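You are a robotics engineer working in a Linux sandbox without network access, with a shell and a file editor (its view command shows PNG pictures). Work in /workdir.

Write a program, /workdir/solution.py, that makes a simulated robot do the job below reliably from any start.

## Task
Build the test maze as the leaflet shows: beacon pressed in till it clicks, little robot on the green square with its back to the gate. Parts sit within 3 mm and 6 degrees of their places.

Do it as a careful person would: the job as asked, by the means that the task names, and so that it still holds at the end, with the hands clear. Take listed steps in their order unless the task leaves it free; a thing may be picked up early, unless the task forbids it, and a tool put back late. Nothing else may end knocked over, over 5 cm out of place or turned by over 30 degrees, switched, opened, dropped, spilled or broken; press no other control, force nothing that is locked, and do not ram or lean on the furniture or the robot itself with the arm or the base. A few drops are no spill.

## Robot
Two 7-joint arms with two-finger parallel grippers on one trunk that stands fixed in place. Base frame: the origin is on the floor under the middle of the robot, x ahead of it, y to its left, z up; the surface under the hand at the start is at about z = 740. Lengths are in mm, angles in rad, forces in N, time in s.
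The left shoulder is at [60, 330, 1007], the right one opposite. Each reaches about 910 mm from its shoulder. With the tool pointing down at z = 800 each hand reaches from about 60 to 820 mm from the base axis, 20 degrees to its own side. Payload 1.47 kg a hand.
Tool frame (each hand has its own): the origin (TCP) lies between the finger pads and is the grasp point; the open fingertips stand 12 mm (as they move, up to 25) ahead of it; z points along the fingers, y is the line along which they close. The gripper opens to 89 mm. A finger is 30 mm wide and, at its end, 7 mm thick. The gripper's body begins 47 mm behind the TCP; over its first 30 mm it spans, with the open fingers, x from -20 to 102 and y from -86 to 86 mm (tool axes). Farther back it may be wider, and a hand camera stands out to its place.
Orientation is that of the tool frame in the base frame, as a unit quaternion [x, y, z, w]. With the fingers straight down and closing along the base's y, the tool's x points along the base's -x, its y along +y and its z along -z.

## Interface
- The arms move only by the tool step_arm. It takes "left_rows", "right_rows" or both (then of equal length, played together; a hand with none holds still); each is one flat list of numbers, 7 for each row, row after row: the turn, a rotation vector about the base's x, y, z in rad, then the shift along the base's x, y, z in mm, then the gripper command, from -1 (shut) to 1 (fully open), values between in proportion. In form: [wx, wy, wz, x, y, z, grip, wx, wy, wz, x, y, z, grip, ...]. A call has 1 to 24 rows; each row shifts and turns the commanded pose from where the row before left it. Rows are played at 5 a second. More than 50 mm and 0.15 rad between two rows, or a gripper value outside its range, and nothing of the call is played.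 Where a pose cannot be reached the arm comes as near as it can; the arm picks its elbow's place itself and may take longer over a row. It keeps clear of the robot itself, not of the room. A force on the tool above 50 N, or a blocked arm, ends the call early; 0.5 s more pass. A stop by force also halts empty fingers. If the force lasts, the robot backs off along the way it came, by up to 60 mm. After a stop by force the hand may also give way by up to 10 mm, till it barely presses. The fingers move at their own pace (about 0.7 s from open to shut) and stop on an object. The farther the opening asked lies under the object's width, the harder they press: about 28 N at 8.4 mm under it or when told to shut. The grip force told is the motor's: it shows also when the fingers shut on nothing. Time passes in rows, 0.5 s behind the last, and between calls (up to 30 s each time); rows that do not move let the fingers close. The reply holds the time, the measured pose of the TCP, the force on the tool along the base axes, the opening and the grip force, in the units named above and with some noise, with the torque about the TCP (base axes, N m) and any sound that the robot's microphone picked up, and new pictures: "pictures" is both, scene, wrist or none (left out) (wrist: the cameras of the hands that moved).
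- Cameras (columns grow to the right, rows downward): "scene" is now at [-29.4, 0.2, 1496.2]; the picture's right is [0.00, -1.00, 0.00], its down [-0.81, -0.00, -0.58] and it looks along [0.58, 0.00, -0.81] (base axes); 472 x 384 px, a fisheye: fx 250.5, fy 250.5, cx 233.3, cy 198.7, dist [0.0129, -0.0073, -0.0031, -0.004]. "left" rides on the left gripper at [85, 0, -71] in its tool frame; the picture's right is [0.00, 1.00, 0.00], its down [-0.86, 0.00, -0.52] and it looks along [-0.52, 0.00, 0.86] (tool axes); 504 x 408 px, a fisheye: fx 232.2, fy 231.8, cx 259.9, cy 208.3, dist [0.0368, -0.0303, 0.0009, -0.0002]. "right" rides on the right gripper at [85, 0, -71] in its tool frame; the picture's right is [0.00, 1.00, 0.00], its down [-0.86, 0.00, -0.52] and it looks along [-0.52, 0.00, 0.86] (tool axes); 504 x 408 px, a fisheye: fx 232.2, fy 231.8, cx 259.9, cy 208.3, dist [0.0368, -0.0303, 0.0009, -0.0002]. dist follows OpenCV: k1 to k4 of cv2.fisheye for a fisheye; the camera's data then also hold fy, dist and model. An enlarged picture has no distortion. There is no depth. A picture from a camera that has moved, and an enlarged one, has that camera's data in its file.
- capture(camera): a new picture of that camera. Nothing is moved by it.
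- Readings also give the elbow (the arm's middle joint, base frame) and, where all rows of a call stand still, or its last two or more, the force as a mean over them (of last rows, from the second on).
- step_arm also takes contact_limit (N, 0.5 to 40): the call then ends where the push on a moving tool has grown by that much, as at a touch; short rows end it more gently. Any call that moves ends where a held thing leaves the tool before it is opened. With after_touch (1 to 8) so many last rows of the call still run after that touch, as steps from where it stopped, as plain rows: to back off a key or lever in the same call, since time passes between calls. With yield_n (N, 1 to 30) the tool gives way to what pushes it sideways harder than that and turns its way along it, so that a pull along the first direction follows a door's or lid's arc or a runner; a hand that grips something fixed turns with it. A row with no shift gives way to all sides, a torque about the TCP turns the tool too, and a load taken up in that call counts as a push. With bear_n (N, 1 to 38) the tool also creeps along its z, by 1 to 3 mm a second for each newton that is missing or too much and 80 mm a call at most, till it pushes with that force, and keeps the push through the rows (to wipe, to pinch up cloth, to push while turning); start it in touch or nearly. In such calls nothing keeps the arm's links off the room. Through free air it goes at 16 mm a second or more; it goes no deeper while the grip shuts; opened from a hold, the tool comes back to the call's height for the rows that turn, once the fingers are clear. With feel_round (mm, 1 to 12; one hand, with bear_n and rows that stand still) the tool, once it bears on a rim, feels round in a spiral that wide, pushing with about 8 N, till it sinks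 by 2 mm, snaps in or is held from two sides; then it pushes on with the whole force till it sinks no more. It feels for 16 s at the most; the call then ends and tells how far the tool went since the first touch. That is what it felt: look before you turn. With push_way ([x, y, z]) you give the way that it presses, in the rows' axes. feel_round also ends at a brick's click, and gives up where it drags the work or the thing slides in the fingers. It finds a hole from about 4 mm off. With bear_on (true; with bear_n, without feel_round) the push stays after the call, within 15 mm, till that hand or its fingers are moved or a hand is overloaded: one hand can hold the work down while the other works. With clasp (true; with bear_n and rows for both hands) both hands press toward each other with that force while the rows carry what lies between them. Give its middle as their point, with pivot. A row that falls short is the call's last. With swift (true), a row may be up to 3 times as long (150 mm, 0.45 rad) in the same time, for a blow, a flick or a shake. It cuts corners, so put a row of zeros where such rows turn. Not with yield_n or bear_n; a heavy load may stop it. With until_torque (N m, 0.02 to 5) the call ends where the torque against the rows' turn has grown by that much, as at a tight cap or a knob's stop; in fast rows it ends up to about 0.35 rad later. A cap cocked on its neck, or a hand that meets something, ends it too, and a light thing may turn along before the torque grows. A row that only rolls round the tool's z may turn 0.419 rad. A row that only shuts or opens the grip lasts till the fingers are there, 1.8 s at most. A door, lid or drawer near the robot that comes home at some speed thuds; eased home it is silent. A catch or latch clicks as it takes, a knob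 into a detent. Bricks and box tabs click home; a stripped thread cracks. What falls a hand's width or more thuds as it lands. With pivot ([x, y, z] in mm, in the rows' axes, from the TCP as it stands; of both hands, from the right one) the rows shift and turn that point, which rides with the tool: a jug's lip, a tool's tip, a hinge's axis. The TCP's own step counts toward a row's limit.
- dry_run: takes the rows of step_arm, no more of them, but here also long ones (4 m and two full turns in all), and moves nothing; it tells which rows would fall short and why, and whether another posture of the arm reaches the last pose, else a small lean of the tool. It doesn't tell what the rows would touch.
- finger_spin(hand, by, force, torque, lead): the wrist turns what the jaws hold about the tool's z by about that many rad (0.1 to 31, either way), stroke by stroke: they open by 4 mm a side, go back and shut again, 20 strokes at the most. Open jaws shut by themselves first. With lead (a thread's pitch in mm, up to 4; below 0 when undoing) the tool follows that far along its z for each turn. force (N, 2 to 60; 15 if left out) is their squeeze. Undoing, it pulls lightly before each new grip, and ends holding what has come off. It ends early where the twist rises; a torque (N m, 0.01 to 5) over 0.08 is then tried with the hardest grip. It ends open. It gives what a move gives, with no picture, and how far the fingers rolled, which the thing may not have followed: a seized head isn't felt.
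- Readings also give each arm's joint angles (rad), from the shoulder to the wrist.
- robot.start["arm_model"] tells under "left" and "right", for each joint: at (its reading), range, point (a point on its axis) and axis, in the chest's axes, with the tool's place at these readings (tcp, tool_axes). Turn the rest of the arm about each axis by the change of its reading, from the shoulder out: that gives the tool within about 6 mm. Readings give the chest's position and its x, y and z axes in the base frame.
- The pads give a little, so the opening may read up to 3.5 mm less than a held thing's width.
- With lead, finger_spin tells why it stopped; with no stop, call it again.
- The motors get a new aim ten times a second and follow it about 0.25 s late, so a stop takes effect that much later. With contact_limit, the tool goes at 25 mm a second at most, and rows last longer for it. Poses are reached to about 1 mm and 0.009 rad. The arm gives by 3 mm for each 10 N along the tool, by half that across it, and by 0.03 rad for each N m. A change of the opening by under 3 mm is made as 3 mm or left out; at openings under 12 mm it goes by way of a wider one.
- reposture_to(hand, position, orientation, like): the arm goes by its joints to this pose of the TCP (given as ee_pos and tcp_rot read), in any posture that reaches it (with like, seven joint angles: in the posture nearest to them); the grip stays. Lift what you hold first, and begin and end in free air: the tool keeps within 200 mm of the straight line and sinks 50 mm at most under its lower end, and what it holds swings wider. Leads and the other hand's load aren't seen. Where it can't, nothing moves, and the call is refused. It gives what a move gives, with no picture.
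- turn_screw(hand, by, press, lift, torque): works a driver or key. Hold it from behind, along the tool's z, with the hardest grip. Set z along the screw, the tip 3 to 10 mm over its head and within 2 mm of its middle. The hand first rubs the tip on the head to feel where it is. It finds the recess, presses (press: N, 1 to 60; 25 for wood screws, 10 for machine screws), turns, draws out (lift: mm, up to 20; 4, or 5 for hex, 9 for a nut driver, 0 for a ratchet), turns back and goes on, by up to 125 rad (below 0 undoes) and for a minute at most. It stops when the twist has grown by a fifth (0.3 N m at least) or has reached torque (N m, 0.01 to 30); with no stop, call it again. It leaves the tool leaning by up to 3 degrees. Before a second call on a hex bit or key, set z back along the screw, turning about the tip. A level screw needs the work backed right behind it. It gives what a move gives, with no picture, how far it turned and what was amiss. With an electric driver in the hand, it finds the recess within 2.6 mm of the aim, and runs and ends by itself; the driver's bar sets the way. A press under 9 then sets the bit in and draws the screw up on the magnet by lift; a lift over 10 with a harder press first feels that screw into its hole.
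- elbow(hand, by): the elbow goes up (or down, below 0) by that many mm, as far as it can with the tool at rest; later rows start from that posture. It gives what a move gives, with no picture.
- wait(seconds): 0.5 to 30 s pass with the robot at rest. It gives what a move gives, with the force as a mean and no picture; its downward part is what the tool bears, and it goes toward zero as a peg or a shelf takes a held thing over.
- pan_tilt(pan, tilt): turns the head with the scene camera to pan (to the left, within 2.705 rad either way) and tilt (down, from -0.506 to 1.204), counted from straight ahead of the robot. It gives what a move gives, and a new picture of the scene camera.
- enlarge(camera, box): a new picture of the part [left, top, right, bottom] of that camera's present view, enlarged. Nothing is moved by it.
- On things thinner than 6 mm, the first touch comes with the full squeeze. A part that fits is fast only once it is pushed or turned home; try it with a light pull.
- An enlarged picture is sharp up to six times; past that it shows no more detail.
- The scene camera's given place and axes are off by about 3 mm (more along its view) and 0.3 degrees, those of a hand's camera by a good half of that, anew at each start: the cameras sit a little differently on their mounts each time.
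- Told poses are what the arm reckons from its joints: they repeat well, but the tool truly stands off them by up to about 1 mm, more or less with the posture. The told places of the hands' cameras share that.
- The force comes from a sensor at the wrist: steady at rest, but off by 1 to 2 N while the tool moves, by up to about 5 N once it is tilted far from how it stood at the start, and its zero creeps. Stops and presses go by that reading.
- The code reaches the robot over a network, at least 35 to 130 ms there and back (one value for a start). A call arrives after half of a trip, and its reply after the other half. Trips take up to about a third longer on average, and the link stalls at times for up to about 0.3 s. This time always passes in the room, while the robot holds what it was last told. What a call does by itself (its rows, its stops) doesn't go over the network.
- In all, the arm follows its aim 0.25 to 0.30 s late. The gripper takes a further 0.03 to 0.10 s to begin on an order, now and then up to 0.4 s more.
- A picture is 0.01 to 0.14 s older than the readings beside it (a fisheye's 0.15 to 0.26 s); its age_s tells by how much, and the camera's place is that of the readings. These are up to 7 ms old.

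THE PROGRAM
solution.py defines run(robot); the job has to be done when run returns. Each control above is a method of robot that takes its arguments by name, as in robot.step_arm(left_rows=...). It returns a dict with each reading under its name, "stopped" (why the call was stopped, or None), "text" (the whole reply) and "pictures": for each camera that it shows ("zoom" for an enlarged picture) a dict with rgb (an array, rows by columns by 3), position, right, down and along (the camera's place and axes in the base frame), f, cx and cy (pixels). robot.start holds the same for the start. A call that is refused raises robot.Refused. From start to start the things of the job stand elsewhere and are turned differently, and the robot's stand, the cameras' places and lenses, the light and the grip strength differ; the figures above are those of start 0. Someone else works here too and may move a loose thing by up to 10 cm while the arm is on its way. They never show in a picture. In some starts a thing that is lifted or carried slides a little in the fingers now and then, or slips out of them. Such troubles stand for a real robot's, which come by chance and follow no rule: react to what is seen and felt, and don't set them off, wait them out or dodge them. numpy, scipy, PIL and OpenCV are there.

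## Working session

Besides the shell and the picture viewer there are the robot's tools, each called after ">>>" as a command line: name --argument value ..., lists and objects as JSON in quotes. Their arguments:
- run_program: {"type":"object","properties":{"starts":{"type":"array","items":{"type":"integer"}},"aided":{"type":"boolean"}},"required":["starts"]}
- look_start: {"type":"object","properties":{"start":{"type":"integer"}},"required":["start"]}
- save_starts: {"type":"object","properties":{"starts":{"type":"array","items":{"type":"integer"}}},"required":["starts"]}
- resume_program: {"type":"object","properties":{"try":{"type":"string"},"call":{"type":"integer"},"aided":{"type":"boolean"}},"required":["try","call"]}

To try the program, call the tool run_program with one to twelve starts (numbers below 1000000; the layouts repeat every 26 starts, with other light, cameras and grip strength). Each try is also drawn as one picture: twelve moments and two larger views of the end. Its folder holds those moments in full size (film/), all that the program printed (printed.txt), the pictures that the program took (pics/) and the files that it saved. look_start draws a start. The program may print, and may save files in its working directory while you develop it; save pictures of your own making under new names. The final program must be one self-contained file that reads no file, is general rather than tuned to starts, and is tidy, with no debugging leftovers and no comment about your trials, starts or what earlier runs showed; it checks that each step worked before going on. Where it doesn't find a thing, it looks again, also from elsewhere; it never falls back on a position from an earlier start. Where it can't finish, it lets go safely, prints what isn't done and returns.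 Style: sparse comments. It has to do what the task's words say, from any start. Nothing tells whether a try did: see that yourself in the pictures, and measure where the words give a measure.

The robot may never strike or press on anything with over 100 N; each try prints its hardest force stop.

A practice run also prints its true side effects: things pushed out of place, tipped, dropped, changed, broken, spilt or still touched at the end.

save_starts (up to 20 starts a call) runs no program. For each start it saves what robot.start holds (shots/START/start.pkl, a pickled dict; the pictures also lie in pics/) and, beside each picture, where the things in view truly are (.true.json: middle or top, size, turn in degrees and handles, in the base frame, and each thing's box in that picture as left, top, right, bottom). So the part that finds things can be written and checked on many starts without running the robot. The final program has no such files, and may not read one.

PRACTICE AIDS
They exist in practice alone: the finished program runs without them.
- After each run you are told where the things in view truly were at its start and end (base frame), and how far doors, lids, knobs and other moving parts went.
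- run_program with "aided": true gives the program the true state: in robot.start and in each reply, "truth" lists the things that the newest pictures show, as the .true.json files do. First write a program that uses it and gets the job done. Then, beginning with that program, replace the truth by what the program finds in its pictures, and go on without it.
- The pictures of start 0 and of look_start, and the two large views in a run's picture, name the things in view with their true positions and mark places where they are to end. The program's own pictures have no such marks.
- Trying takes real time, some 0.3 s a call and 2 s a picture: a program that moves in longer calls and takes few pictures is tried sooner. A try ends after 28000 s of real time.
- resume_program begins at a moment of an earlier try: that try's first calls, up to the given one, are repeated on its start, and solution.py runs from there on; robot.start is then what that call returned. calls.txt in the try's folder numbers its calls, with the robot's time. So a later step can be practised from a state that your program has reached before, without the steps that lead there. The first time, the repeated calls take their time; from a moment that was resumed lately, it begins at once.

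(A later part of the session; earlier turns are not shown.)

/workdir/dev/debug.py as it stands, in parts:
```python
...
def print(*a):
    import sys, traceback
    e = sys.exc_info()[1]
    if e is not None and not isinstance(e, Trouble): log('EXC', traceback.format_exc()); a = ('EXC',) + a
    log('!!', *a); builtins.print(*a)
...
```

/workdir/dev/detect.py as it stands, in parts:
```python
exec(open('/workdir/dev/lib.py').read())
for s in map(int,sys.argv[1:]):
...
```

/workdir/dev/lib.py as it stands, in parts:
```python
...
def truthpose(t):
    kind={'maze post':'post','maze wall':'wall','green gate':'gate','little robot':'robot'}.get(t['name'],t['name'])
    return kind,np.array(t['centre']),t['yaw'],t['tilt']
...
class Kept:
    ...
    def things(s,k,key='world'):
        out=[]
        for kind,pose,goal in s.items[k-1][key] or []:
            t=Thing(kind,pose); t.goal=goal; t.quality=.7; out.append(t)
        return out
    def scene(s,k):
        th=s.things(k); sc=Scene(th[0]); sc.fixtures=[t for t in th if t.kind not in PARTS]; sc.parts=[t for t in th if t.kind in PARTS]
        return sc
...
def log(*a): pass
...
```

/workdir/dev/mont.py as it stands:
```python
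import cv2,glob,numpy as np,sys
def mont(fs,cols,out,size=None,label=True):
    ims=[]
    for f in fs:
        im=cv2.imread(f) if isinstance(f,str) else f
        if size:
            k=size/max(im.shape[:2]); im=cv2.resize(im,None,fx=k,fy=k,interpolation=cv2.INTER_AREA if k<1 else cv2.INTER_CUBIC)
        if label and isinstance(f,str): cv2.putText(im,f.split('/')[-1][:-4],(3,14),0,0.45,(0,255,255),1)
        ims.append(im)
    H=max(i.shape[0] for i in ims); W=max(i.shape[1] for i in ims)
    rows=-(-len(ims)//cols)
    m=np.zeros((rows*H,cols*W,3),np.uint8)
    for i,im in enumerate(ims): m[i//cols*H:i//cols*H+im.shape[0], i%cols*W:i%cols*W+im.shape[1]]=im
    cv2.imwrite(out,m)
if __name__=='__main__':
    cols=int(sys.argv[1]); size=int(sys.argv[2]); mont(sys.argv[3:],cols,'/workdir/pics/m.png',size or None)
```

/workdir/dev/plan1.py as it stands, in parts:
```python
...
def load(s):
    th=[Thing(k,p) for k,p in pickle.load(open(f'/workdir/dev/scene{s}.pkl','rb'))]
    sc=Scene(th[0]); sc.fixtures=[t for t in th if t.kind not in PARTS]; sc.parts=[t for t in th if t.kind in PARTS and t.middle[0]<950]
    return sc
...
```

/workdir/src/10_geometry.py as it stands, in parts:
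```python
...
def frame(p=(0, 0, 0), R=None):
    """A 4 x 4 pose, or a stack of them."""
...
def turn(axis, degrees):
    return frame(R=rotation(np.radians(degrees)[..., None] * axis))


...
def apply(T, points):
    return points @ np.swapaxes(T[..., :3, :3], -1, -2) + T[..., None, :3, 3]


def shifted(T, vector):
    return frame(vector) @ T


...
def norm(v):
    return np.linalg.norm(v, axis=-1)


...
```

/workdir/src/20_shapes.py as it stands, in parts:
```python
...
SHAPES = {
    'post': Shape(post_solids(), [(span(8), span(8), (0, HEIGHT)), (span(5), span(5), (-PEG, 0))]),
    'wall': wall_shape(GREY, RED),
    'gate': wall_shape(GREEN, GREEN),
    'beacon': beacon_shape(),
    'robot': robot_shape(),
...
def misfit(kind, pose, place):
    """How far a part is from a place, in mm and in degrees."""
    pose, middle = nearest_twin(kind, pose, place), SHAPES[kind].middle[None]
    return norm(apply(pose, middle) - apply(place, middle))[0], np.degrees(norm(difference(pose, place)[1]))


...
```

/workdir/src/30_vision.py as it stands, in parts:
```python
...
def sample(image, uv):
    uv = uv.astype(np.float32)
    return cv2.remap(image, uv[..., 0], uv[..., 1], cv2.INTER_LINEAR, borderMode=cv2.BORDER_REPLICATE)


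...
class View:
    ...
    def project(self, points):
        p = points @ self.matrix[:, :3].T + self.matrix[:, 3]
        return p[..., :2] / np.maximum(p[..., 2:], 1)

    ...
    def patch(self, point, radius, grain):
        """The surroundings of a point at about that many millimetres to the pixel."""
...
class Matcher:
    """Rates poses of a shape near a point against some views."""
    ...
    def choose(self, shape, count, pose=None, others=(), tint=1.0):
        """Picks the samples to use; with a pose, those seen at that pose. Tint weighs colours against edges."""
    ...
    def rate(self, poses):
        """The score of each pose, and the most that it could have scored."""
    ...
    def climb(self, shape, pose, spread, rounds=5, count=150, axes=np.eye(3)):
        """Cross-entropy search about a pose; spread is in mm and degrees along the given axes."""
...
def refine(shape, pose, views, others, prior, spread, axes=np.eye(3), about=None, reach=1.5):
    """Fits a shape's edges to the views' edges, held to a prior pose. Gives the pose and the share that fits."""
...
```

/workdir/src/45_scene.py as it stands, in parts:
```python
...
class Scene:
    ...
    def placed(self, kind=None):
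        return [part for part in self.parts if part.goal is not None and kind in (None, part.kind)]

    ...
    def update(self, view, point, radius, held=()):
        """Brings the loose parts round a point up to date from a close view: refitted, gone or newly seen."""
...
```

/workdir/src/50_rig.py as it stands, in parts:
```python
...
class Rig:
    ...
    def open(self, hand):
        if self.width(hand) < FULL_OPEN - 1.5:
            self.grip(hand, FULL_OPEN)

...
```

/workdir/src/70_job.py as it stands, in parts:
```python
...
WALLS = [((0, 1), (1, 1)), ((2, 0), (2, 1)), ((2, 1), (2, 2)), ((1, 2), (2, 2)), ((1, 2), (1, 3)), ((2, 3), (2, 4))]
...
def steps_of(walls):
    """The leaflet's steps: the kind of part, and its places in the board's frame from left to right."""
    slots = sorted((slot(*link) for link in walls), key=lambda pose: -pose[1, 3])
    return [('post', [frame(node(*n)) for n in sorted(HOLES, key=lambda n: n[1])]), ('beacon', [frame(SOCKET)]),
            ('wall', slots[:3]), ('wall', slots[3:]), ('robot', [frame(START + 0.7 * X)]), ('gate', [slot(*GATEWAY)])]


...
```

```bash
cd /workdir && export OMP_NUM_THREADS=1 && (python3 dev/detect.py 0 1 2 3 4 5 6 7 8 9 10 11 12 > /tmp/det.txt 2>&1 &) ; cat > dev/seat.py <<'E'
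exec(open('/workdir/dev/lib.py').read())
import random
random.seed(1)
ns={}
def features(sc,kind,place,views,others):
    shape=SHAPES[kind]
    middle=apply(place,shape.middle[None])[0]
    views=[p for p in (v.patch(middle,shape.radius+45,0.2) for v in views) if p]
    for v in views:
        v.known[:]=0
    matcher=Matcher(views,middle,shape.radius+45,0.5)
    pose=matcher.choose(shape,250,place,others,tint=0.2).climb(shape,place,(0.7,0.7,2,1,1,1))
    fits=[refine(shape,start,views,others,place,(1,1,1,1.5,1.5,2),reach=1.0) for start in (place,pose)]
    pose,share=fits[int(fits[1][1]>fits[0][1]+0.05)]
    off,turned=misfit(kind,pose,place)
    matcher.choose(shape,250,pose,others,tint=0); e,em=matcher.rate(pose[None])
    matcher.choose(shape,250,pose,others,tint=1); a,am=matcher.rate(pose[None])
    col=(a-e)/(am-em+1e-6)
    # per-colour agreement
    per={}
    for (view,maps),(spots,areas,_,_) in zip(matcher.layers,matcher.samples):
        if len(spots):
            uv=view.project(apply(pose,spots[:,:3])); val=sample(maps,uv[None]+1)[0] if False else maps[np.clip(uv[:,1]+1.5,0,maps.shape[0]-1).astype(int),np.clip(uv[:,0]+1.5,0,maps.shape[1]-1).astype(int),spots[:,7].astype(int)]
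            for c in np.unique(spots[:,7]): 
                m=spots[:,7]==c; per.setdefault(int(c),[]).append(((val[m]*areas[m]).sum(),areas[m].sum()))
    per={c:sum(x[0] for x in l)/sum(x[1] for x in l) for c,l in per.items()}
    rivals=shifted(pose,np.arange(4,41,1.0)[:,None]*Z)
    r,rm=matcher.rate(rivals)
    return dict(share=share,off=off,turned=turned,edge=(e/em)[0],col=col[0],per=per,all=(a/am)[0],rival=(r/am).max(),most=am[0],emost=em[0])
out=[]
for d in sorted(glob.glob('/workdir/runs/02[56]_*')):
    if d.endswith('78'): continue
    K=Kept(d); job_steps=None
    for k,it in enumerate(K.items,1):
        if it['name'] not in('placed','review'): continue
        views=[K.view(k,j) for j in range(len(it['views']))]; sc=K.scene(k)
        truth=[truthpose(x) for x in K.R.log[it['call']][2].get('truth') or []]
        cases=[]
        if it['name']=='placed':
            kind,place,_=it['extra'][0]; me=min([p for p in sc.parts if p.kind==kind],key=lambda p:norm(p.pose[:3,3]-place[:3,3]))
            todo=[(kind,place,me)]
        else:
            todo=[(p.kind,p.pose,p) for p in sc.placed()]
            todo=[t for t in todo if t[0] not in('post','wall') or random.random()<0.3]
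            for kind,goals in steps_of(WALLS):
                for g in goals:
                    pl=sc.board.pose@g
                    if not any(norm(p.pose[:3,3]-pl[:3,3])<20 for p in sc.parts) and random.random()<0.5: cases.append(('absent',kind,pl,None))
        for kind,place,me in todo:
            cases.append(('pos',kind,place,me))
            if kind=='robot': cases.append(('flip',kind,place@frame((-13.4,0,0))@turn(Z,180),me))
            elif random.random()<0.6: h=random.choice([4,6,9] if kind in('post','beacon') else [4,6,10,15,25]); cases.append(('up%d'%h,kind,shifted(place,-h*Z),me))
        for label,kind,place,me in cases:
            f=features(sc,kind,place,views,sc.things(me)); f.update(label=label,kind=kind,run=d[-11:],k=k,name=it['name']); out.append(f)
pickle.dump(out,open('/tmp/seat.pkl','wb')); print(len(out))
E
time python3 dev/seat.py; cat /tmp/det.txt
```

```text
751
real	1m38.578s
user	1m29.757s
sys	0m7.486s
```

```bash
cd /workdir && export OMP_NUM_THREADS=1 && cat > /tmp/b.py <<'E'
import pickle,numpy as np,collections
np.set_printoptions(precision=2,suppress=True,linewidth=200)
D=pickle.load(open('/tmp/seat.pkl','rb'))
old=lambda f:f['share']>0.45 and f['off']<2.5 and f['turned']<4.5
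for kind in ('post','wall','gate','beacon','robot'):
    P=[f for f in D if f['kind']==kind and f['label']=='pos' and old(f)]
    print(kind,len(P),'of',len([f for f in D if f['kind']==kind and f['label']=='pos']))
    for key in ('share','edge','col','all','most'): print('   ',key,np.percentile([f[key] for f in P],[0,2,10,50]))
    print('    all-rival',np.percentile([f['all']-f['rival'] for f in P],[0,2,10,50]))
    N=[f for f in D if f['kind']==kind and f['label']!='pos']
    print('   negatives',len(N),'accepted',sum(map(old,N)))
    for f in N:
        if old(f): print('      N',f['label'],f['run'],f['k'],f['name'],*['%s %.2f'%(k,f[k]) for k in ('share','edge','col','all','rival','most')],{c:round(float(v),1) for c,v in f['per'].items()})
    for f in sorted(P,key=lambda f:f['all'])[:5]: print('      P',f['label'],f['run'],f['k'],f['name'],*['%s %.2f'%(k,f[k]) for k in ('share','edge','col','all','rival','most')],{c:round(float(v),1) for c,v in f['per'].items()})
E
python3 /tmp/b.py; cat /tmp/det.txt
```

```text
post 154 of 154
    share [0.48 0.62 0.7  0.89]
    edge [0.45 0.54 0.59 0.68]
    col [0.66 0.7  0.95 0.98]
    all [0.58 0.65 0.71 0.79]
    most [ 980.94 1000.79 1060.42 1257.99]
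    all-rival [0.13 0.17 0.22 0.31]
   negatives 96 accepted 27
      N up9 025_start60 14 placed share 0.56 edge 0.29 col 0.51 all 0.38 rival 0.82 most 965.24 {0: 1.0, 1: -0.0}
      N up9 025_start60 41 placed share 0.54 edge 0.25 col 0.45 all 0.33 rival 0.88 most 920.79 {0: 1.0, 1: 0.0}
      N up6 025_start60 152 review share 0.63 edge 0.39 col 0.34 all 0.37 rival 0.81 most 1878.47 {0: 0.8, 1: -0.2}
      N up6 025_start60 226 review share 0.73 edge 0.54 col 0.56 all 0.55 rival 0.78 most 2372.34 {0: 1.0, 1: -0.7}
      N up9 025_start61 73 review share 0.61 edge 0.26 col 0.28 all 0.27 rival 0.73 most 3521.99 {0: 0.9, 1: -0.5}
      N up9 025_start61 82 placed share 0.51 edge 0.33 col 0.51 all 0.40 rival 0.80 most 969.77 {0: 1.0, 1: 0.0}
      N up9 025_start61 187 review share 0.72 edge 0.29 col 0.28 all 0.29 rival 0.78 most 2329.13 {0: 0.9, 1: -0.3}
      N up9 025_start62 10 placed share 0.59 edge 0.35 col 0.52 all 0.42 rival 0.85 most 988.65 {0: 1.0, 1: 0.0}
      N up4 025_start63 37 placed share 0.91 edge 0.63 col 0.95 all 0.76 rival 0.63 most 1002.36 {0: 0.9, 1: 1.0}
      N up6 025_start63 146 review share 0.68 edge 0.55 col 0.49 all 0.53 rival 0.80 most 3059.32 {0: 0.9, 1: -0.2}
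      N up4 025_start63 160 review share 0.86 edge 0.70 col 0.96 all 0.80 rival 0.37 most 2217.23 {0: 0.9, 1: 1.0}
      N up9 025_start64 189 review share 0.67 edge 0.25 col 0.20 all 0.23 rival 0.82 most 1546.72 {0: 0.8, 1: -0.3}
      N up9 025_start64 189 review share 0.65 edge 0.48 col 0.37 all 0.45 rival 0.83 most 2831.58 {0: 0.9, 1: -0.5}
      N up9 026_start80 10 placed share 0.53 edge 0.34 col 0.37 all 0.35 rival 0.71 most 938.93 {0: 0.8, 1: -0.0}
      N up9 026_start80 46 placed share 0.57 edge 0.31 col 0.45 all 0.37 rival 0.74 most 953.94 {0: 0.9, 1: 0.0}
      N up4 026_start80 170 review share 0.82 edge 0.68 col 0.98 all 0.80 rival 0.64 most 1751.38 {0: 0.9, 1: 1.0}
      N up4 026_start80 193 review share 0.83 edge 0.69 col 0.98 all 0.82 rival 0.46 most 1725.89 {0: 1.0, 1: 1.0}
      N up4 026_start80 219 review share 0.80 edge 0.68 col 0.98 all 0.80 rival 0.63 most 1738.64 {0: 0.9, 1: 1.0}
      N up6 026_start80 220 review share 0.64 edge 0.60 col 0.97 all 0.76 rival 0.65 most 1596.98 {0: 0.9, 1: 1.0}
      N up9 026_start80 231 review share 0.67 edge 0.59 col 0.95 all 0.74 rival 0.66 most 1690.20 {0: 0.8, 1: 1.0}
      N up9 026_start81 28 placed share 0.55 edge 0.23 col 0.43 all 0.31 rival 0.86 most 907.83 {0: 1.0, 1: 0.0}
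      N up4 026_start81 178 review share 0.84 edge 0.75 col 1.00 all 0.84 rival 0.46 most 2362.97 {0: 1.0, 1: 1.0}
      N up4 026_start81 178 review share 0.80 edge 0.62 col 0.92 all 0.74 rival 0.52 most 3869.75 {0: 0.9, 1: 1.0}
      N up4 026_start86 232 review share 0.53 edge 0.61 col 0.96 all 0.72 rival 0.35 most 1091.88 {0: 0.9, 1: 1.0}
      N up9 026_start86 233 review share 0.54 edge 0.33 col 0.37 all 0.35 rival 0.86 most 1762.50 {0: 0.9, 1: -0.3}
      N up6 026_start86 233 review share 0.66 edge 0.59 col 0.99 all 0.76 rival 0.45 most 1630.84 {0: 1.0, 1: 1.0}
      N up4 026_start89 37 placed share 0.96 edge 0.70 col 0.97 all 0.80 rival 0.62 most 1017.93 {0: 0.9, 1: 1.0}
      P pos 026_start81 178 review share 0.62 edge 0.48 col 0.95 all 0.58 rival 0.27 most 3544.17 {0: 0.9, 1: 1.0}
      P pos 025_start64 190 review share 0.62 edge 0.58 col 0.69 all 0.62 rival 0.24 most 2847.00 {0: 0.3, 1: 1.0}
      P pos 025_start61 188 review share 0.59 edge 0.45 col 0.98 all 0.64 rival 0.35 most 2503.70 {0: 1.0, 1: 1.0}
      P pos 026_start80 193 review share 0.78 edge 0.64 col 0.66 all 0.65 rival 0.35 most 2599.24 {0: -0.0, 1: 1.0}
      P pos 026_start80 170 review share 0.79 edge 0.62 col 0.70 all 0.65 rival 0.31 most 2582.81 {0: 0.0, 1: 1.0}
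wall 132 of 137
    share [0.5  0.55 0.64 0.95]
    edge [0.51 0.54 0.62 0.83]
    col [0.99 0.99 0.99 1.  ]
    all [0.86 0.87 0.89 0.96]
    most [1763.46 1826.33 1922.42 2255.5 ]
    all-rival [0.01 0.03 0.06 0.13]
   negatives 121 accepted 30
      N up15 025_start59 95 placed share 0.49 edge 0.62 col 1.00 all 0.92 rival 0.94 most 2037.17 {1: 1.0}
      N absent 025_start60 75 review share 0.48 edge 0.21 col -0.57 all -0.41 rival -0.23 most 6285.08 {0: 0.0, 1: -1.0}
      N up4 025_start60 123 placed share 0.81 edge 0.79 col 1.00 all 0.95 rival 0.89 most 1898.24 {1: 1.0}
      N absent 025_start61 73 review share 0.48 edge 0.17 col -0.59 all -0.42 rival -0.24 most 6188.15 {0: -0.0, 1: -1.0}
      N up15 025_start61 134 placed share 0.53 edge 0.78 col 0.99 all 0.95 rival 0.95 most 2150.30 {0: -1.0, 1: 1.0}
      N up15 025_start61 154 placed share 0.46 edge 0.55 col 1.00 all 0.91 rival 0.91 most 1640.32 {1: 1.0}
      N up15 025_start61 164 placed share 0.46 edge 0.50 col 1.00 all 0.90 rival 0.91 most 1788.32 {1: 1.0}
      N up10 025_start61 187 review share 0.47 edge 0.40 col -0.34 all -0.18 rival 0.90 most 8465.01 {0: 0.9, 1: -1.0}
      N up15 025_start61 187 review share 0.49 edge 0.75 col 0.98 all 0.92 rival 0.93 most 6960.19 {0: -0.9, 1: 1.0}
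      N up4 025_start63 135 placed share 0.88 edge 0.84 col 1.00 all 0.97 rival 0.93 most 1861.77 {1: 1.0}
      N up4 025_start63 153 review share 0.93 edge 0.81 col 0.98 all 0.95 rival 0.82 most 4863.18 {0: 0.9, 1: 1.0}
      N up15 025_start63 160 review share 0.45 edge 0.43 col -0.39 all -0.23 rival 0.84 most 3940.20 {0: 1.0, 1: -1.0}
      N up15 025_start64 109 placed share 0.45 edge 0.55 col 1.00 all 0.91 rival 0.94 most 1886.74 {1: 1.0}
      N up15 025_start64 129 placed share 0.46 edge 0.53 col 1.00 all 0.90 rival 0.90 most 1639.19 {1: 1.0}
      N up10 025_start64 139 placed share 0.48 edge 0.68 col 1.00 all 0.93 rival 0.95 most 1845.83 {1: 1.0}
      N up10 026_start80 88 placed share 0.60 edge 0.77 col 1.00 all 0.95 rival 0.97 most 2029.06 {1: 1.0}
      N up10 026_start80 161 placed share 0.71 edge 0.82 col 1.00 all 0.96 rival 0.96 most 2013.00 {1: 1.0}
      N up4 026_start80 187 review share 0.90 edge 0.75 col 1.00 all 0.95 rival 0.82 most 5189.40 {0: 1.0, 1: 1.0}
      N up10 026_start80 219 review share 0.76 edge 0.87 col 0.97 all 0.95 rival 0.95 most 7343.32 {0: -0.4, 1: 1.0}
      N up15 026_start81 85 placed share 0.45 edge 0.61 col 1.00 all 0.92 rival 0.98 most 2061.13 {1: 1.0}
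      N up10 026_start81 109 placed share 0.54 edge 0.76 col 1.00 all 0.95 rival 0.96 most 1848.50 {1: 1.0}
      N up10 026_start84 117 placed share 0.46 edge 0.65 col 1.00 all 0.93 rival 0.94 most 1770.73 {1: 1.0}
      N up10 026_start84 127 placed share 0.45 edge 0.63 col 1.00 all 0.92 rival 0.93 most 1846.98 {1: 1.0}
      N up4 026_start84 167 review share 0.84 edge 0.83 col 0.98 all 0.95 rival 0.88 most 2498.57 {0: 0.9, 1: 1.0}
      N up6 026_start86 186 placed share 0.70 edge 0.78 col 1.00 all 0.95 rival 0.96 most 1995.10 {1: 1.0}
      N up10 026_start86 212 placed share 0.61 edge 0.79 col 1.00 all 0.96 rival 0.97 most 1776.83 {1: 1.0}
      N up4 026_start86 232 review share 0.81 edge 0.77 col 0.99 all 0.95 rival 0.85 most 5095.25 {0: 1.0, 1: 1.0}
      N up10 026_start88 86 placed share 0.59 edge 0.81 col 1.00 all 0.96 rival 0.97 most 1630.53 {1: 1.0}
      N up4 026_start88 116 placed share 0.97 edge 0.88 col 1.00 all 0.97 rival 0.88 most 1992.01 {1: 1.0}
      N up15 026_start89 104 placed share 0.54 edge 0.70 col 1.00 all 0.94 rival 0.94 most 1593.74 {1: 1.0}
      P pos 026_start86 153 review share 0.50 edge 0.51 col 1.00 all 0.86 rival 0.52 most 4745.61 {0: 1.0, 1: 1.0}
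      P pos 026_start86 123 review share 0.51 edge 0.52 col 1.00 all 0.87 rival 0.53 most 4958.38 {0: 1.0, 1: 1.0}
      P pos 026_start88 156 review share 0.56 edge 0.52 col 1.00 all 0.87 rival 0.49 most 4975.48 {0: 1.0, 1: 1.0}
      P pos 025_start61 187 review share 0.64 edge 0.56 col 1.00 all 0.88 rival 0.27 most 6754.30 {0: 1.0, 1: 1.0}
      P pos 026_start80 232 review share 0.63 edge 0.62 col 0.99 all 0.88 rival 0.79 most 5512.18 {0: 0.8, 1: 1.0}
gate 28 of 31
    share [0.48 0.49 0.68 0.92]
    edge [0.44 0.47 0.65 0.82]
    col [-1.   -0.34  0.67  0.92]
    all [-0.62 -0.09  0.74  0.87]
    most [ 800.29  831.04 1023.12 1355.69]
    all-rival [-0.05 -0.03  0.04  0.09]
   negatives 29 accepted 14
      N up10 025_start59 180 review share 1.00 edge 0.93 col 0.84 all 0.86 rival 0.71 most 1266.61 {2: 0.5}
      N up15 025_start60 226 review share 0.47 edge 0.46 col 0.65 all 0.61 rival 0.96 most 1808.48 {2: 0.5}
      N up10 025_start64 188 placed share 0.87 edge 0.81 col 1.00 all 0.94 rival 0.94 most 1194.09 {2: 1.0}
      N up10 026_start80 218 placed share 0.49 edge 0.47 col 0.92 all 0.77 rival 0.79 most 1064.72 {2: 0.9}
      N up6 026_start81 177 review share 0.91 edge 0.87 col 0.86 all 0.86 rival 0.85 most 2367.98 {2: 0.6}
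      N up15 026_start81 178 review share 0.89 edge 0.93 col 1.00 all 0.98 rival 0.88 most 1146.24 {2: 1.0}
      N up25 026_start84 166 placed share 0.46 edge 0.38 col 1.00 all 0.79 rival 0.82 most 934.48 {2: 1.0}
      N up4 026_start86 231 placed share 0.98 edge 0.86 col 1.00 all 0.95 rival 0.90 most 1258.40 {2: 1.0}
      N up6 026_start86 232 review share 0.76 edge 0.80 col 0.99 all 0.93 rival 0.89 most 1468.89 {2: 1.0}
      N up15 026_start86 233 review share 1.00 edge 0.94 col 1.00 all 0.98 rival 0.83 most 638.97 {2: 1.0}
      N up25 026_start88 155 placed share 0.46 edge 0.41 col 1.00 all 0.80 rival 0.80 most 882.93 {2: 1.0}
      N up10 026_start88 156 review share 0.77 edge 0.81 col 1.00 all 0.94 rival 0.83 most 1448.80 {2: 1.0}
      N up4 026_start89 173 placed share 1.00 edge 0.89 col 1.00 all 0.96 rival 0.85 most 1149.55 {2: 1.0}
      N up4 026_start89 174 review share 0.98 edge 0.91 col 0.69 all 0.75 rival 0.65 most 1562.15 {2: 0.3}
      P pos 026_start80 233 placed share 0.48 edge 0.44 col -1.00 all -0.62 rival -0.70 most 2474.10 {2: -1.0}
      P pos 026_start80 220 review share 0.66 edge 0.60 col 0.23 all 0.36 rival 0.37 most 938.34 {2: -0.3}
      P pos 025_start64 190 review share 0.95 edge 0.85 col 0.65 all 0.73 rival 0.54 most 1411.85 {2: 0.0}
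      P pos 025_start60 227 review share 0.96 edge 0.81 col 0.70 all 0.75 rival 0.68 most 1443.14 {2: 0.2}
      P pos 026_start80 218 placed share 0.50 edge 0.49 col 0.90 all 0.75 rival 0.80 most 1234.81 {2: 0.9}
beacon 50 of 50
    share [0.74 0.74 0.76 0.83]
    edge [0.68 0.7  0.72 0.77]
    col [0.7  0.73 0.76 0.81]
    all [0.72 0.72 0.76 0.8 ]
    most [1481.33 1555.42 1815.95 2565.66]
    all-rival [0.05 0.08 0.11 0.2 ]
   negatives 36 accepted 8
      N up4 025_start60 226 review share 0.61 edge 0.71 col 0.86 all 0.83 rival 0.74 most 3206.49 {3: 0.8, 4: 0.8}
      N up6 025_start60 227 review share 0.88 edge 0.86 col 0.87 all 0.87 rival 0.85 most 1727.14 {3: 0.8}
      N up4 026_start80 170 review share 0.83 edge 0.75 col 0.84 all 0.82 rival 0.61 most 2557.37 {3: 0.9, 4: 0.8}
      N up6 026_start81 75 placed share 0.71 edge 0.71 col 0.73 all 0.73 rival 0.58 most 1747.75 {3: 0.7, 4: 0.8}
      N up6 026_start81 177 review share 0.64 edge 0.71 col 0.80 all 0.78 rival 0.76 most 5818.88 {3: 0.8, 4: 0.6}
      N up4 026_start81 178 review share 0.62 edge 0.74 col 0.88 all 0.85 rival 0.77 most 5020.29 {3: 0.8, 4: 0.7}
      N up9 026_start89 64 placed share 0.59 edge 0.63 col 0.72 all 0.69 rival 0.55 most 1814.40 {3: 0.8, 4: 0.5}
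      N up9 026_start89 174 review share 0.51 edge 0.33 col 0.62 all 0.55 rival 0.83 most 2232.73 {3: 0.8, 4: 0.2}
      P pos 026_start89 64 placed share 0.86 edge 0.72 col 0.73 all 0.72 rival 0.54 most 1822.18 {3: 0.9, 4: 0.3}
      P pos 026_start88 76 placed share 0.92 edge 0.79 col 0.70 all 0.72 rival 0.47 most 2347.62 {3: 0.7, 4: 0.5}
      P pos 025_start61 187 review share 0.80 edge 0.68 col 0.76 all 0.74 rival 0.61 most 4693.49 {3: 0.7, 4: 0.5}
      P pos 025_start63 153 review share 0.80 edge 0.72 col 0.76 all 0.75 rival 0.64 most 5871.07 {3: 0.8, 4: 0.7}
      P pos 025_start64 189 review share 0.80 edge 0.70 col 0.77 all 0.75 rival 0.64 most 5985.64 {3: 0.8, 4: 0.7}
robot 34 of 41
    share [0.45 0.47 0.52 0.65]
    edge [0.54 0.56 0.59 0.66]
    col [0.54 0.55 0.62 0.85]
    all [0.59 0.61 0.64 0.75]
    most [2342.87 2445.84 2887.1  3585.95]
    all-rival [0.11 0.12 0.14 0.22]
   negatives 56 accepted 1
      N flip 025_start60 226 review share 0.45 edge 0.43 col 0.46 all 0.45 rival 0.25 most 3866.52 {0: -1.0, 5: 0.6}
      P pos 025_start60 226 review share 0.66 edge 0.65 col 0.55 all 0.59 rival 0.30 most 4152.02 {0: -1.0, 5: 0.7}
      P pos 026_start80 231 review share 0.72 edge 0.66 col 0.59 all 0.62 rival 0.48 most 3368.33 {0: 0.7, 5: 0.7}
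      P pos 026_start88 156 review share 0.73 edge 0.69 col 0.57 all 0.62 rival 0.44 most 3344.27 {0: 0.7, 5: 0.7}
      P pos 026_start81 166 placed share 0.73 edge 0.73 col 0.54 all 0.63 rival 0.38 most 3157.20 {0: 0.8, 5: 0.7}
      P pos 026_start81 177 review share 0.66 edge 0.63 col 0.69 all 0.66 rival 0.47 most 6530.27 {0: 0.3, 5: 0.5}
```

```bash
cd /workdir; cat /tmp/det.txt | tail -60; ps aux | grep python | head; wc -l src/*.py
```

```text
agent     8000  0.0  0.0   4320  2652 ?        S    06:38   0:00 grep python
   116 src/10_geometry.py
   300 src/20_shapes.py
   373 src/30_vision.py
   150 src/40_arm.py
   350 src/45_scene.py
   160 src/50_rig.py
   334 src/60_plan.py
   674 src/70_job.py
  2457 total
```

```bash
cd /workdir; cat src/10_geometry.py src/20_shapes.py
```

```text
"""Builds the test maze from its leaflet: posts, beacon, walls, little robot, gate."""
import collections
import contextlib
import itertools

import cv2
import numpy as np
from scipy.spatial import ConvexHull
from scipy.spatial.transform import Rotation

X, Y, Z = np.eye(3)
HANDS = ('left', 'right')
RNG = np.random.default_rng(0)


# ---------------------------------------------------------------- frames

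def frame(p=(0, 0, 0), R=None):
    """A 4 x 4 pose, or a stack of them."""
    p = np.asarray(p, float)
    R = np.eye(3) if R is None else np.asarray(R)
    T = np.zeros(np.broadcast_shapes(p.shape[:-1], R.shape[:-2]) + (4, 4))
    T[..., :3, :3], T[..., :3, 3], T[..., 3, 3] = R, p, 1
    return T


def rotation(vector):
    vector = np.asarray(vector, float)
    return Rotation.from_rotvec(vector.reshape(-1, 3)).as_matrix().reshape(vector.shape + (3,))


def turn(axis, degrees):
    return frame(R=rotation(np.radians(degrees)[..., None] * axis))


def rotvec(R):
    return Rotation.from_matrix(R.reshape(-1, 3, 3)).as_rotvec().reshape(R.shape[:-1])


def inverse(T):
    R = np.swapaxes(T[..., :3, :3], -1, -2)
    return frame(-(R @ T[..., :3, 3:])[..., 0], R)


def apply(T, points):
    return points @ np.swapaxes(T[..., :3, :3], -1, -2) + T[..., None, :3, 3]


def shifted(T, vector):
    return frame(vector) @ T


def nudged(T, steps, about):
    """T shifted by steps[..., :3] and turned by steps[..., 3:] about a point."""
    R = rotation(steps[..., 3:])
    return frame(about + steps[..., :3] - R @ about, R) @ T


def difference(A, B):
    """The shift and the rotation vector that take pose B to pose A."""
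    return A[..., :3, 3] - B[..., :3, 3], rotvec(A[..., :3, :3] @ np.swapaxes(B[..., :3, :3], -1, -2))


def apart(A, B):
    """About how far, in mm, two poses put a thing of a part's size apart."""
    shift, twist = difference(A, B)
    return norm(shift) + 40 * norm(twist)


def distinct(poses, count, spacing):
    """The first few poses that are not close to an earlier one."""
    chosen = []
    while len(poses) and len(chosen) < count:
        chosen.append(poses[0])
        poses = poses[apart(poses, poses[0]) > spacing]
    return chosen


def norm(v):
    return np.linalg.norm(v, axis=-1)


def unit(v):
    return v / (norm(v)[..., None] + 1e-12)


def ramp(value, low, high):
    return np.clip((value - low) / (high - low), 0, 1)


def combinations(*values):
    return np.array(list(itertools.product(*values)), float)


def heading(T):
    return np.degrees(np.arctan2(T[1, 0], T[0, 0]))


def lean(T):
    return np.degrees(np.arccos(np.clip(T[..., 2, 2], -1, 1)))


def levelled(T):
    return frame(T[:3, 3]) @ turn(Z, heading(T))


def pointing_down(position, yaw):
    return frame(position) @ turn(Z, yaw) @ turn(Y, 180)


def around(point, radius, height):
    """Points that bound an upright cylinder about a point."""
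    angles = np.arange(8) * np.pi / 4
    return point + np.array([(radius * np.cos(a), radius * np.sin(a), z) for a in angles for z in span(height)])


# ---------------------------------------------------------------- shapes

GREY, RED, GREEN, YELLOW, ORANGE, BLUE, WOOD, DARK, PLAIN = range(9)
PITCH, SLAB, HEIGHT, PEG = 84.0, 15.0, 36.0, 10.0


class Solid:
    """A convex piece with one colour, and perhaps another on top."""

    def __init__(self, points, colour, top=None):
        self.points = np.array(points, float)
        planes = ConvexHull(self.points).equations
        self.planes = planes[np.unique(planes.round(4) + 0.0, axis=0, return_index=True)[1]]
        on = abs(self.planes[:, :3] @ self.points.T + self.planes[:, 3:]) < 1e-4
        self.faces, self.edges = [], []
        for plane, mask in zip(self.planes, on):
            normal, corners = plane[:3], self.points[mask]
            spokes = corners - corners.mean(0)
            order = np.argsort(np.arctan2(np.cross(spokes[0], spokes) @ normal, spokes @ spokes[0]))
            self.faces.append((corners[order], normal, top if top is not None and normal[2] > 0.99 else colour))
        for i, j in itertools.combinations(range(len(on)), 2):
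            ends = self.points[on[i] & on[j]]
            if len(ends) >= 2:
                along = ends @ np.cross(self.planes[i, :3], self.planes[j, :3])
                self.edges.append((ends[[along.argmin(), along.argmax()]], self.planes[i, :3], self.planes[j, :3]))


def ring(x, y, z):
    return [(a, b, z) for a in x for b in y]


def block(x, y, z, colour, top=None):
    return Solid(ring(x, y, z[0]) + ring(x, y, z[1]), colour, top)


def prism(outline, z, colour):
    return Solid([(x, y, h) for x, y in outline for h in z], colour)


def lathe(profile, colour, T=np.eye(4), sides=36):
    angles = np.arange(sides) * 2 * np.pi / sides
    points = [(r * np.cos(a), r * np.sin(a), z) for r, z in profile for a in angles]
    return Solid(apply(T, np.array(points)), colour)


def span(half, middle=0.0):
    return middle - half, middle + half


def boxes_of(*extents):
    """Boxes, given by their x, y and z ranges, as poses and half sizes."""
    extents = np.sort(np.array(extents, float), -1)
    return frame(extents.mean(-1)), (extents[..., 1] - extents[..., 0]) / 2


class Shape:
    """Convex solids, sampled along their edges and over their faces, and boxes that bound them."""

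    def __init__(self, solids, extents, spacing=2.0):
        self.solids = solids
        self.boxes, self.halves = boxes_of(*extents)
        self.corners = np.vstack([s.points for s in solids])
        self.middle = (self.corners.min(0) + self.corners.max(0)) / 2
        self.radius = norm(self.corners - self.middle).max()
        count = max(len(s.planes) for s in solids)
        self.planes = np.array([s.planes[np.arange(count) % len(s.planes)] for s in solids])
        edges, spots = [], []
        for solid in solids:
            for (a, b), left, right in solid.edges:
                n = max(1, round(norm(b - a) / spacing))
                for t in (np.arange(n) + 0.5) / n:
                    edges.append([*(a + t * (b - a)), *unit(b - a), *left, *right, norm(b - a) / n])
            for corners, normal, colour in solid.faces:
                if colour < DARK:
                    spots += [[*p, *normal, area, colour] for p, area in face_spots(corners, normal, 2 * spacing)]
        edges, spots = np.array(edges), np.array(spots).reshape(-1, 8)
        self.edges = edges[~self.inside(edges[:, :3] + 0.03 * unit(edges[:, 6:9] + edges[:, 9:12]))]
        self.spots = spots[~self.inside(spots[:, :3] + 0.03 * spots[:, 3:6])]

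    def inside(self, points):
        inside = np.zeros(len(points), bool)
        for solid in self.solids:
            inside |= (points @ solid.planes[:, :3].T + solid.planes[:, 3]).max(1) < -0.005
        return inside


def face_spots(corners, normal, spacing):
    sides = np.roll(corners, -1, 0) - corners
    u = unit(sides[norm(sides).argmax()])
    axes = np.array([u, np.cross(normal, u)])
    flat = (corners - corners[0]) @ axes.T
    low, size = flat.min(0), np.ptp(flat, axis=0)
    counts = np.maximum(1, np.round(size / spacing)).astype(int)
    grid = (np.indices(counts).reshape(2, -1).T + 0.5) / counts * size + low
    points = corners[0] + grid @ axes
    keep = (np.cross(sides, points[:, None] - corners) @ normal).min(1) > -1e-6
    return [(p, size.prod() / counts.prod()) for p in points[keep]]


def post_solids(x=0.0, y=0.0, peg=True):
    solids = [block(span(4.5, x), span(4.5, y), (0, 35), GREY, RED)]
    for a, b in itertools.product((-1, 1), repeat=2):
        wide = (x + 2.4 * a, x + 8 * a), (y + 2.4 * b, y + 8 * b)
        narrow = (x + 3.5 * a, x + 8 * a), (y + 3.5 * b, y + 8 * b)
        solids.append(Solid(ring(*wide, 0) + ring(*wide, 34.8) + ring(*narrow, HEIGHT), GREY))
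    if peg:
        solids.append(Solid(ring(span(5), span(5), 0) + ring(span(5), span(5), -8.5)
                            + ring(span(3.5), span(3.5), -PEG), GREY))
    return solids


def wall_shape(side, top):
    solids = [block(span(33.4), span(5), (0, HEIGHT), side, top)]
    for a in (-1, 1):
        solids.append(Solid(ring((33.4 * a, 37 * a), span(2), 34.7) + ring((33.4 * a, 37 * a), span(2), 5.2)
                            + ring((33.4 * a, 34.5 * a), span(1), 1.2), side))
    return Shape(solids, [(span(33.4), span(5), (0, HEIGHT)), (span(37), span(2), (0, HEIGHT))])


def beacon_shape():
    return Shape([lathe([(11.1, 0), (11.9, 0.8), (11.9, 46.6), (11.1, 47.4)], YELLOW),
                  lathe([(9.35, 47.4), (9.35, 55), (7.2, 60), (3.7, 62)], ORANGE, sides=20),
                  lathe([(4.8, 0), (4.8, -7.3), (3, -9.8)], DARK, sides=12)],
                 [(span(12), span(12), (0, 47.5)), (span(9), span(9), (47.5, 62)), (span(5), span(5), (-PEG, 0))])


def robot_shape():
    plate = [(x, y * s) for x, y in ((-25.5, 16), (13.7, 16), (25.5, 8)) for s in (-1, 1)]
    solids = [block((-21.5, 8.2), span(11.8), (5, 51.2), BLUE), prism(plate, (3.4, 5), BLUE),
              block((-19.7, -8.2), span(4), (51.2, 52), GREY),
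              prism([(-8.2, -10.3), (-8.2, 10.3), (6.4, 0)], (51.2, 52), GREY)]
    for s in (-1, 1):
        solids.append(lathe([(11, -2.3), (11, 2.3)], DARK, frame((-8.5, 19.7 * s, 11)) @ turn(X, 90), 16))
        sensor = apply(frame((17.3, 6.6 * s, 0)) @ turn(Z, 22 * s), combinations(span(3.2), span(2.3), (5, 11)))
        solids.append(Solid(sensor, DARK))
    return Shape(solids, [((-21.7, 8.3), span(12), (0, 52)), (span(11, -8.5), span(22.5), (0, 22)),
                          (span(25.5), span(16), (0, 9))])


def node(row, column):
    """A grid point in the board's frame; rows count from the gate's side, columns from the left."""
    return np.array([(row - 1.5) * PITCH, (2 - column) * PITCH, 0])


def slot(a, b):
    return frame((node(*a) + node(*b)) / 2) @ turn(Z, 90 * (a[0] == b[0]))


NODES = list(itertools.product(range(4), range(5)))
HOLES = [n for n in NODES if 0 < n[0] < 3 and 0 < n[1] < 4]
LINKS = [(a, b) for a in NODES for b in ((a[0] + 1, a[1]), (a[0], a[1] + 1)) if b in NODES]
INNER = [link for link in LINKS if link[0] in HOLES or link[1] in HOLES]
GATEWAY = ((0, 0), (0, 1))
START, SOCKET = node(0.5, 0.5), node(2.5, 0.5)


def board_shape():
    solids = [block(span(144), span(186), (-SLAB, 0), DARK)]
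    extents = [(span(144), span(186), (-SLAB, 0))]
    for s in (-1, 1):
        extents += [(span(11), (186 * s, 206 * s), (-SLAB, 3 - SLAB)), (span(5), span(5, 196 * s), (-SLAB, 6 - SLAB))]
        solids.append(block(*extents[-2], PLAIN))
    for n in NODES:
        x, y, _ = node(*n)
        if n in HOLES:
            solids.append(block(span(5.3, x), span(5.3, y), (0, 0.02), DARK))
        else:
            solids += post_solids(x, y, peg=False)
            extents.append((span(8, x), span(8, y), (0, HEIGHT)))
    for a, b in LINKS:
        if (a, b) not in INNER + [GATEWAY]:
            x, y, _ = slot(a, b)[:3, 3]
            halves = (5, 33.4) if a[0] == b[0] else (33.4, 5)
            extents.append((span(halves[0], x), span(halves[1], y), (0, HEIGHT)))
            solids.append(block(*extents[-1], GREY, RED))
    for (x, y, _), half, z, colour in ((START, 31, 0.02, GREEN), (SOCKET, 31, 0.02, YELLOW),
                                       (SOCKET, 15, 0.06, DARK), (SOCKET, 5.3, 0.1, DARK)):
        solids.append(block(span(half, x), span(half, y), (z - 0.02, z), colour))
    return Shape(solids, extents, spacing=4.0)


def leaflet_shape():
    """A sheet on a wedge; z runs up the sheet. Only its margin has a sure colour, which ends at its edge."""
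    shape = Shape([Solid([(x, y, z) for x, z in ((0, 0), (0, 297), (4, -2), (133, 74)) for y in span(210)], GREY)],
                  [((0, 133), span(210), (-3, 297))], spacing=4.0)
    _, y, z, facing = shape.spots[:, :4].T
    sides, foot = shape.spots[(facing < -0.99) & (abs(y) > 202)], shape.spots[(facing < -0.99) & (z < 8)]
    beyond = np.vstack([sides, foot]) * (1, 1, 1, 1, 1, 1, -1, 1)
    beyond[:len(sides), 1] += 8 * np.sign(sides[:, 1])
    beyond[len(sides):, 2] -= 8
    shape.spots = np.vstack([sides, foot, beyond])
    shape.edges = shape.edges[shape.edges[:, 0] < 0.1]
    return shape


def plain_shape(extent, colour, spacing, extents=None):
    return Shape([block(*extent, colour)], extents or [extent], spacing)


SHAPES = {
    'post': Shape(post_solids(), [(span(8), span(8), (0, HEIGHT)), (span(5), span(5), (-PEG, 0))]),
    'wall': wall_shape(GREY, RED),
    'gate': wall_shape(GREEN, GREEN),
    'beacon': beacon_shape(),
    'robot': robot_shape(),
    'board': board_shape(),
    'post holder': plain_shape((span(100), span(50), (0, 16)), WOOD, 6),
    'wall holder': plain_shape((span(139), span(44), (0, 8)), WOOD, 6,
                               [(span(139), span(44), (0, 8)), (span(133), span(30), (0, 14))]),
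    'leaflet': leaflet_shape(),
}
PARTS = {'post': 6, 'wall': 6, 'gate': 1, 'beacon': 1, 'robot': 1}
SYMMETRY = {'post': 4, 'wall': 2, 'gate': 2, 'beacon': 180, 'robot': 1}


def twins(kind, pose):
    """The poses in which a part looks the same."""
    return pose @ turn(Z, np.arange(SYMMETRY[kind]) * 360 / SYMMETRY[kind])


def nearest_twin(kind, pose, other):
    poses = twins(kind, pose)
    return poses[norm(difference(poses, other)[1]).argmin()]


def misfit(kind, pose, place):
    """How far a part is from a place, in mm and in degrees."""
    pose, middle = nearest_twin(kind, pose, place), SHAPES[kind].middle[None]
    return norm(apply(pose, middle) - apply(place, middle))[0], np.degrees(norm(difference(pose, place)[1]))


class Thing:
    def __init__(self, kind, pose, shape=None):
        self.kind, self.pose, self.shape = kind, pose, shape or SHAPES[kind]
        self.goal, self.misses = None, []
        self.score, self.quality = 0.0, 0.0

    @property
    def middle(self):
        return apply(self.pose, self.shape.middle[None])[0]

    def __str__(self):
        return f'{self.kind} at {self.middle.round().astype(int).tolist()}'


def boxes_in(things):
    if not things:
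        return np.zeros((0, 4, 4)), np.zeros((0, 3))
    return (np.concatenate([t.pose @ t.shape.boxes for t in things]),
            np.concatenate([t.shape.halves for t in things]))


def clearance(boxes, halves, others, cap=10.0, sweep=(0, 0, 0)):
    """The gap, up to cap, between each set of boxes and some things, all along a straight sweep."""
    least = np.full(len(boxes), cap)
    if not len(boxes):
        return least
    fixed, sizes = boxes_in(others)
    halves, sweep = np.broadcast_to(halves, boxes.shape[:-2] + (3,)), np.broadcast_to(sweep, (len(boxes), 3))
    extent, fixed_extent = ((abs(b[..., :3, :3]) @ h[..., None])[..., 0] for b, h in ((boxes, halves), (fixed, sizes)))
    low = boxes[..., :3, 3] - extent - cap + np.minimum(sweep, 0)[:, None]
    high = boxes[..., :3, 3] + extent + cap + np.maximum(sweep, 0)[:, None]
    fixed_low, fixed_high = fixed[:, :3, 3] - fixed_extent, fixed[:, :3, 3] + fixed_extent
    for j in np.flatnonzero(((low.min((0, 1)) < fixed_high) & (high.max((0, 1)) > fixed_low)).all(1)):
        n, k = np.nonzero(((low < fixed_high[j]) & (high > fixed_low[j])).all(2) & (least > -6)[:, None])
        A, way = inverse(fixed[j]) @ boxes[n, k], sweep[n] @ fixed[j, :3, :3]
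        gaps = separation(A, halves[n, k], sizes[j], way, np.eye(3))
        close = gaps < cap
        n, k, A, way = n[close], k[close], A[close], way[close]
        own = np.swapaxes(A[:, :3, :3], 1, 2)
        edges = np.concatenate([np.broadcast_to(np.eye(3), own.shape), unit(way)[:, None]], 1)
        axes = np.concatenate([own, np.cross(own[:, :, None], edges[:, None]).reshape(-1, 12, 3)], 1)
        np.minimum.at(least, n, np.maximum(gaps[close], separation(A, halves[n, k], sizes[j], way, axes)))
    return least


def separation(boxes, halves, size, sweep, axes):
    """The widest gap along any of the axes between swept boxes and a box about the origin."""
    usable, axes = norm(axes) > 0.05, unit(axes)
    reach = (abs(axes @ boxes[:, :3, :3]) @ halves[..., None])[..., 0] + abs(axes) @ size
    apart, way = (axes @ boxes[:, :3, 3:])[..., 0], (axes @ sweep[..., None])[..., 0]
    return np.where(usable, np.maximum(apart + np.minimum(way, 0), -apart - np.maximum(way, 0)) - reach, -1e9).max(1)


def part_clearance(kind, poses, others, **options):
    return clearance(poses[:, None] @ SHAPES[kind].boxes, SHAPES[kind].halves, others, **options)


def distance(points, things):
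    """How far each point is from the nearest of some things."""
    least = np.full(points.shape[:-1], 1e4)
    for box, half in zip(*boxes_in(things)):
        least = np.minimum(least, norm(np.maximum(abs((points - box[:3, 3]) @ box[:3, :3]) - half, 0)))
    return least


def bottoms(boxes, halves):
    return boxes[..., 2, 3] - (abs(boxes[..., 2, :3]) * halves).sum(-1)
```

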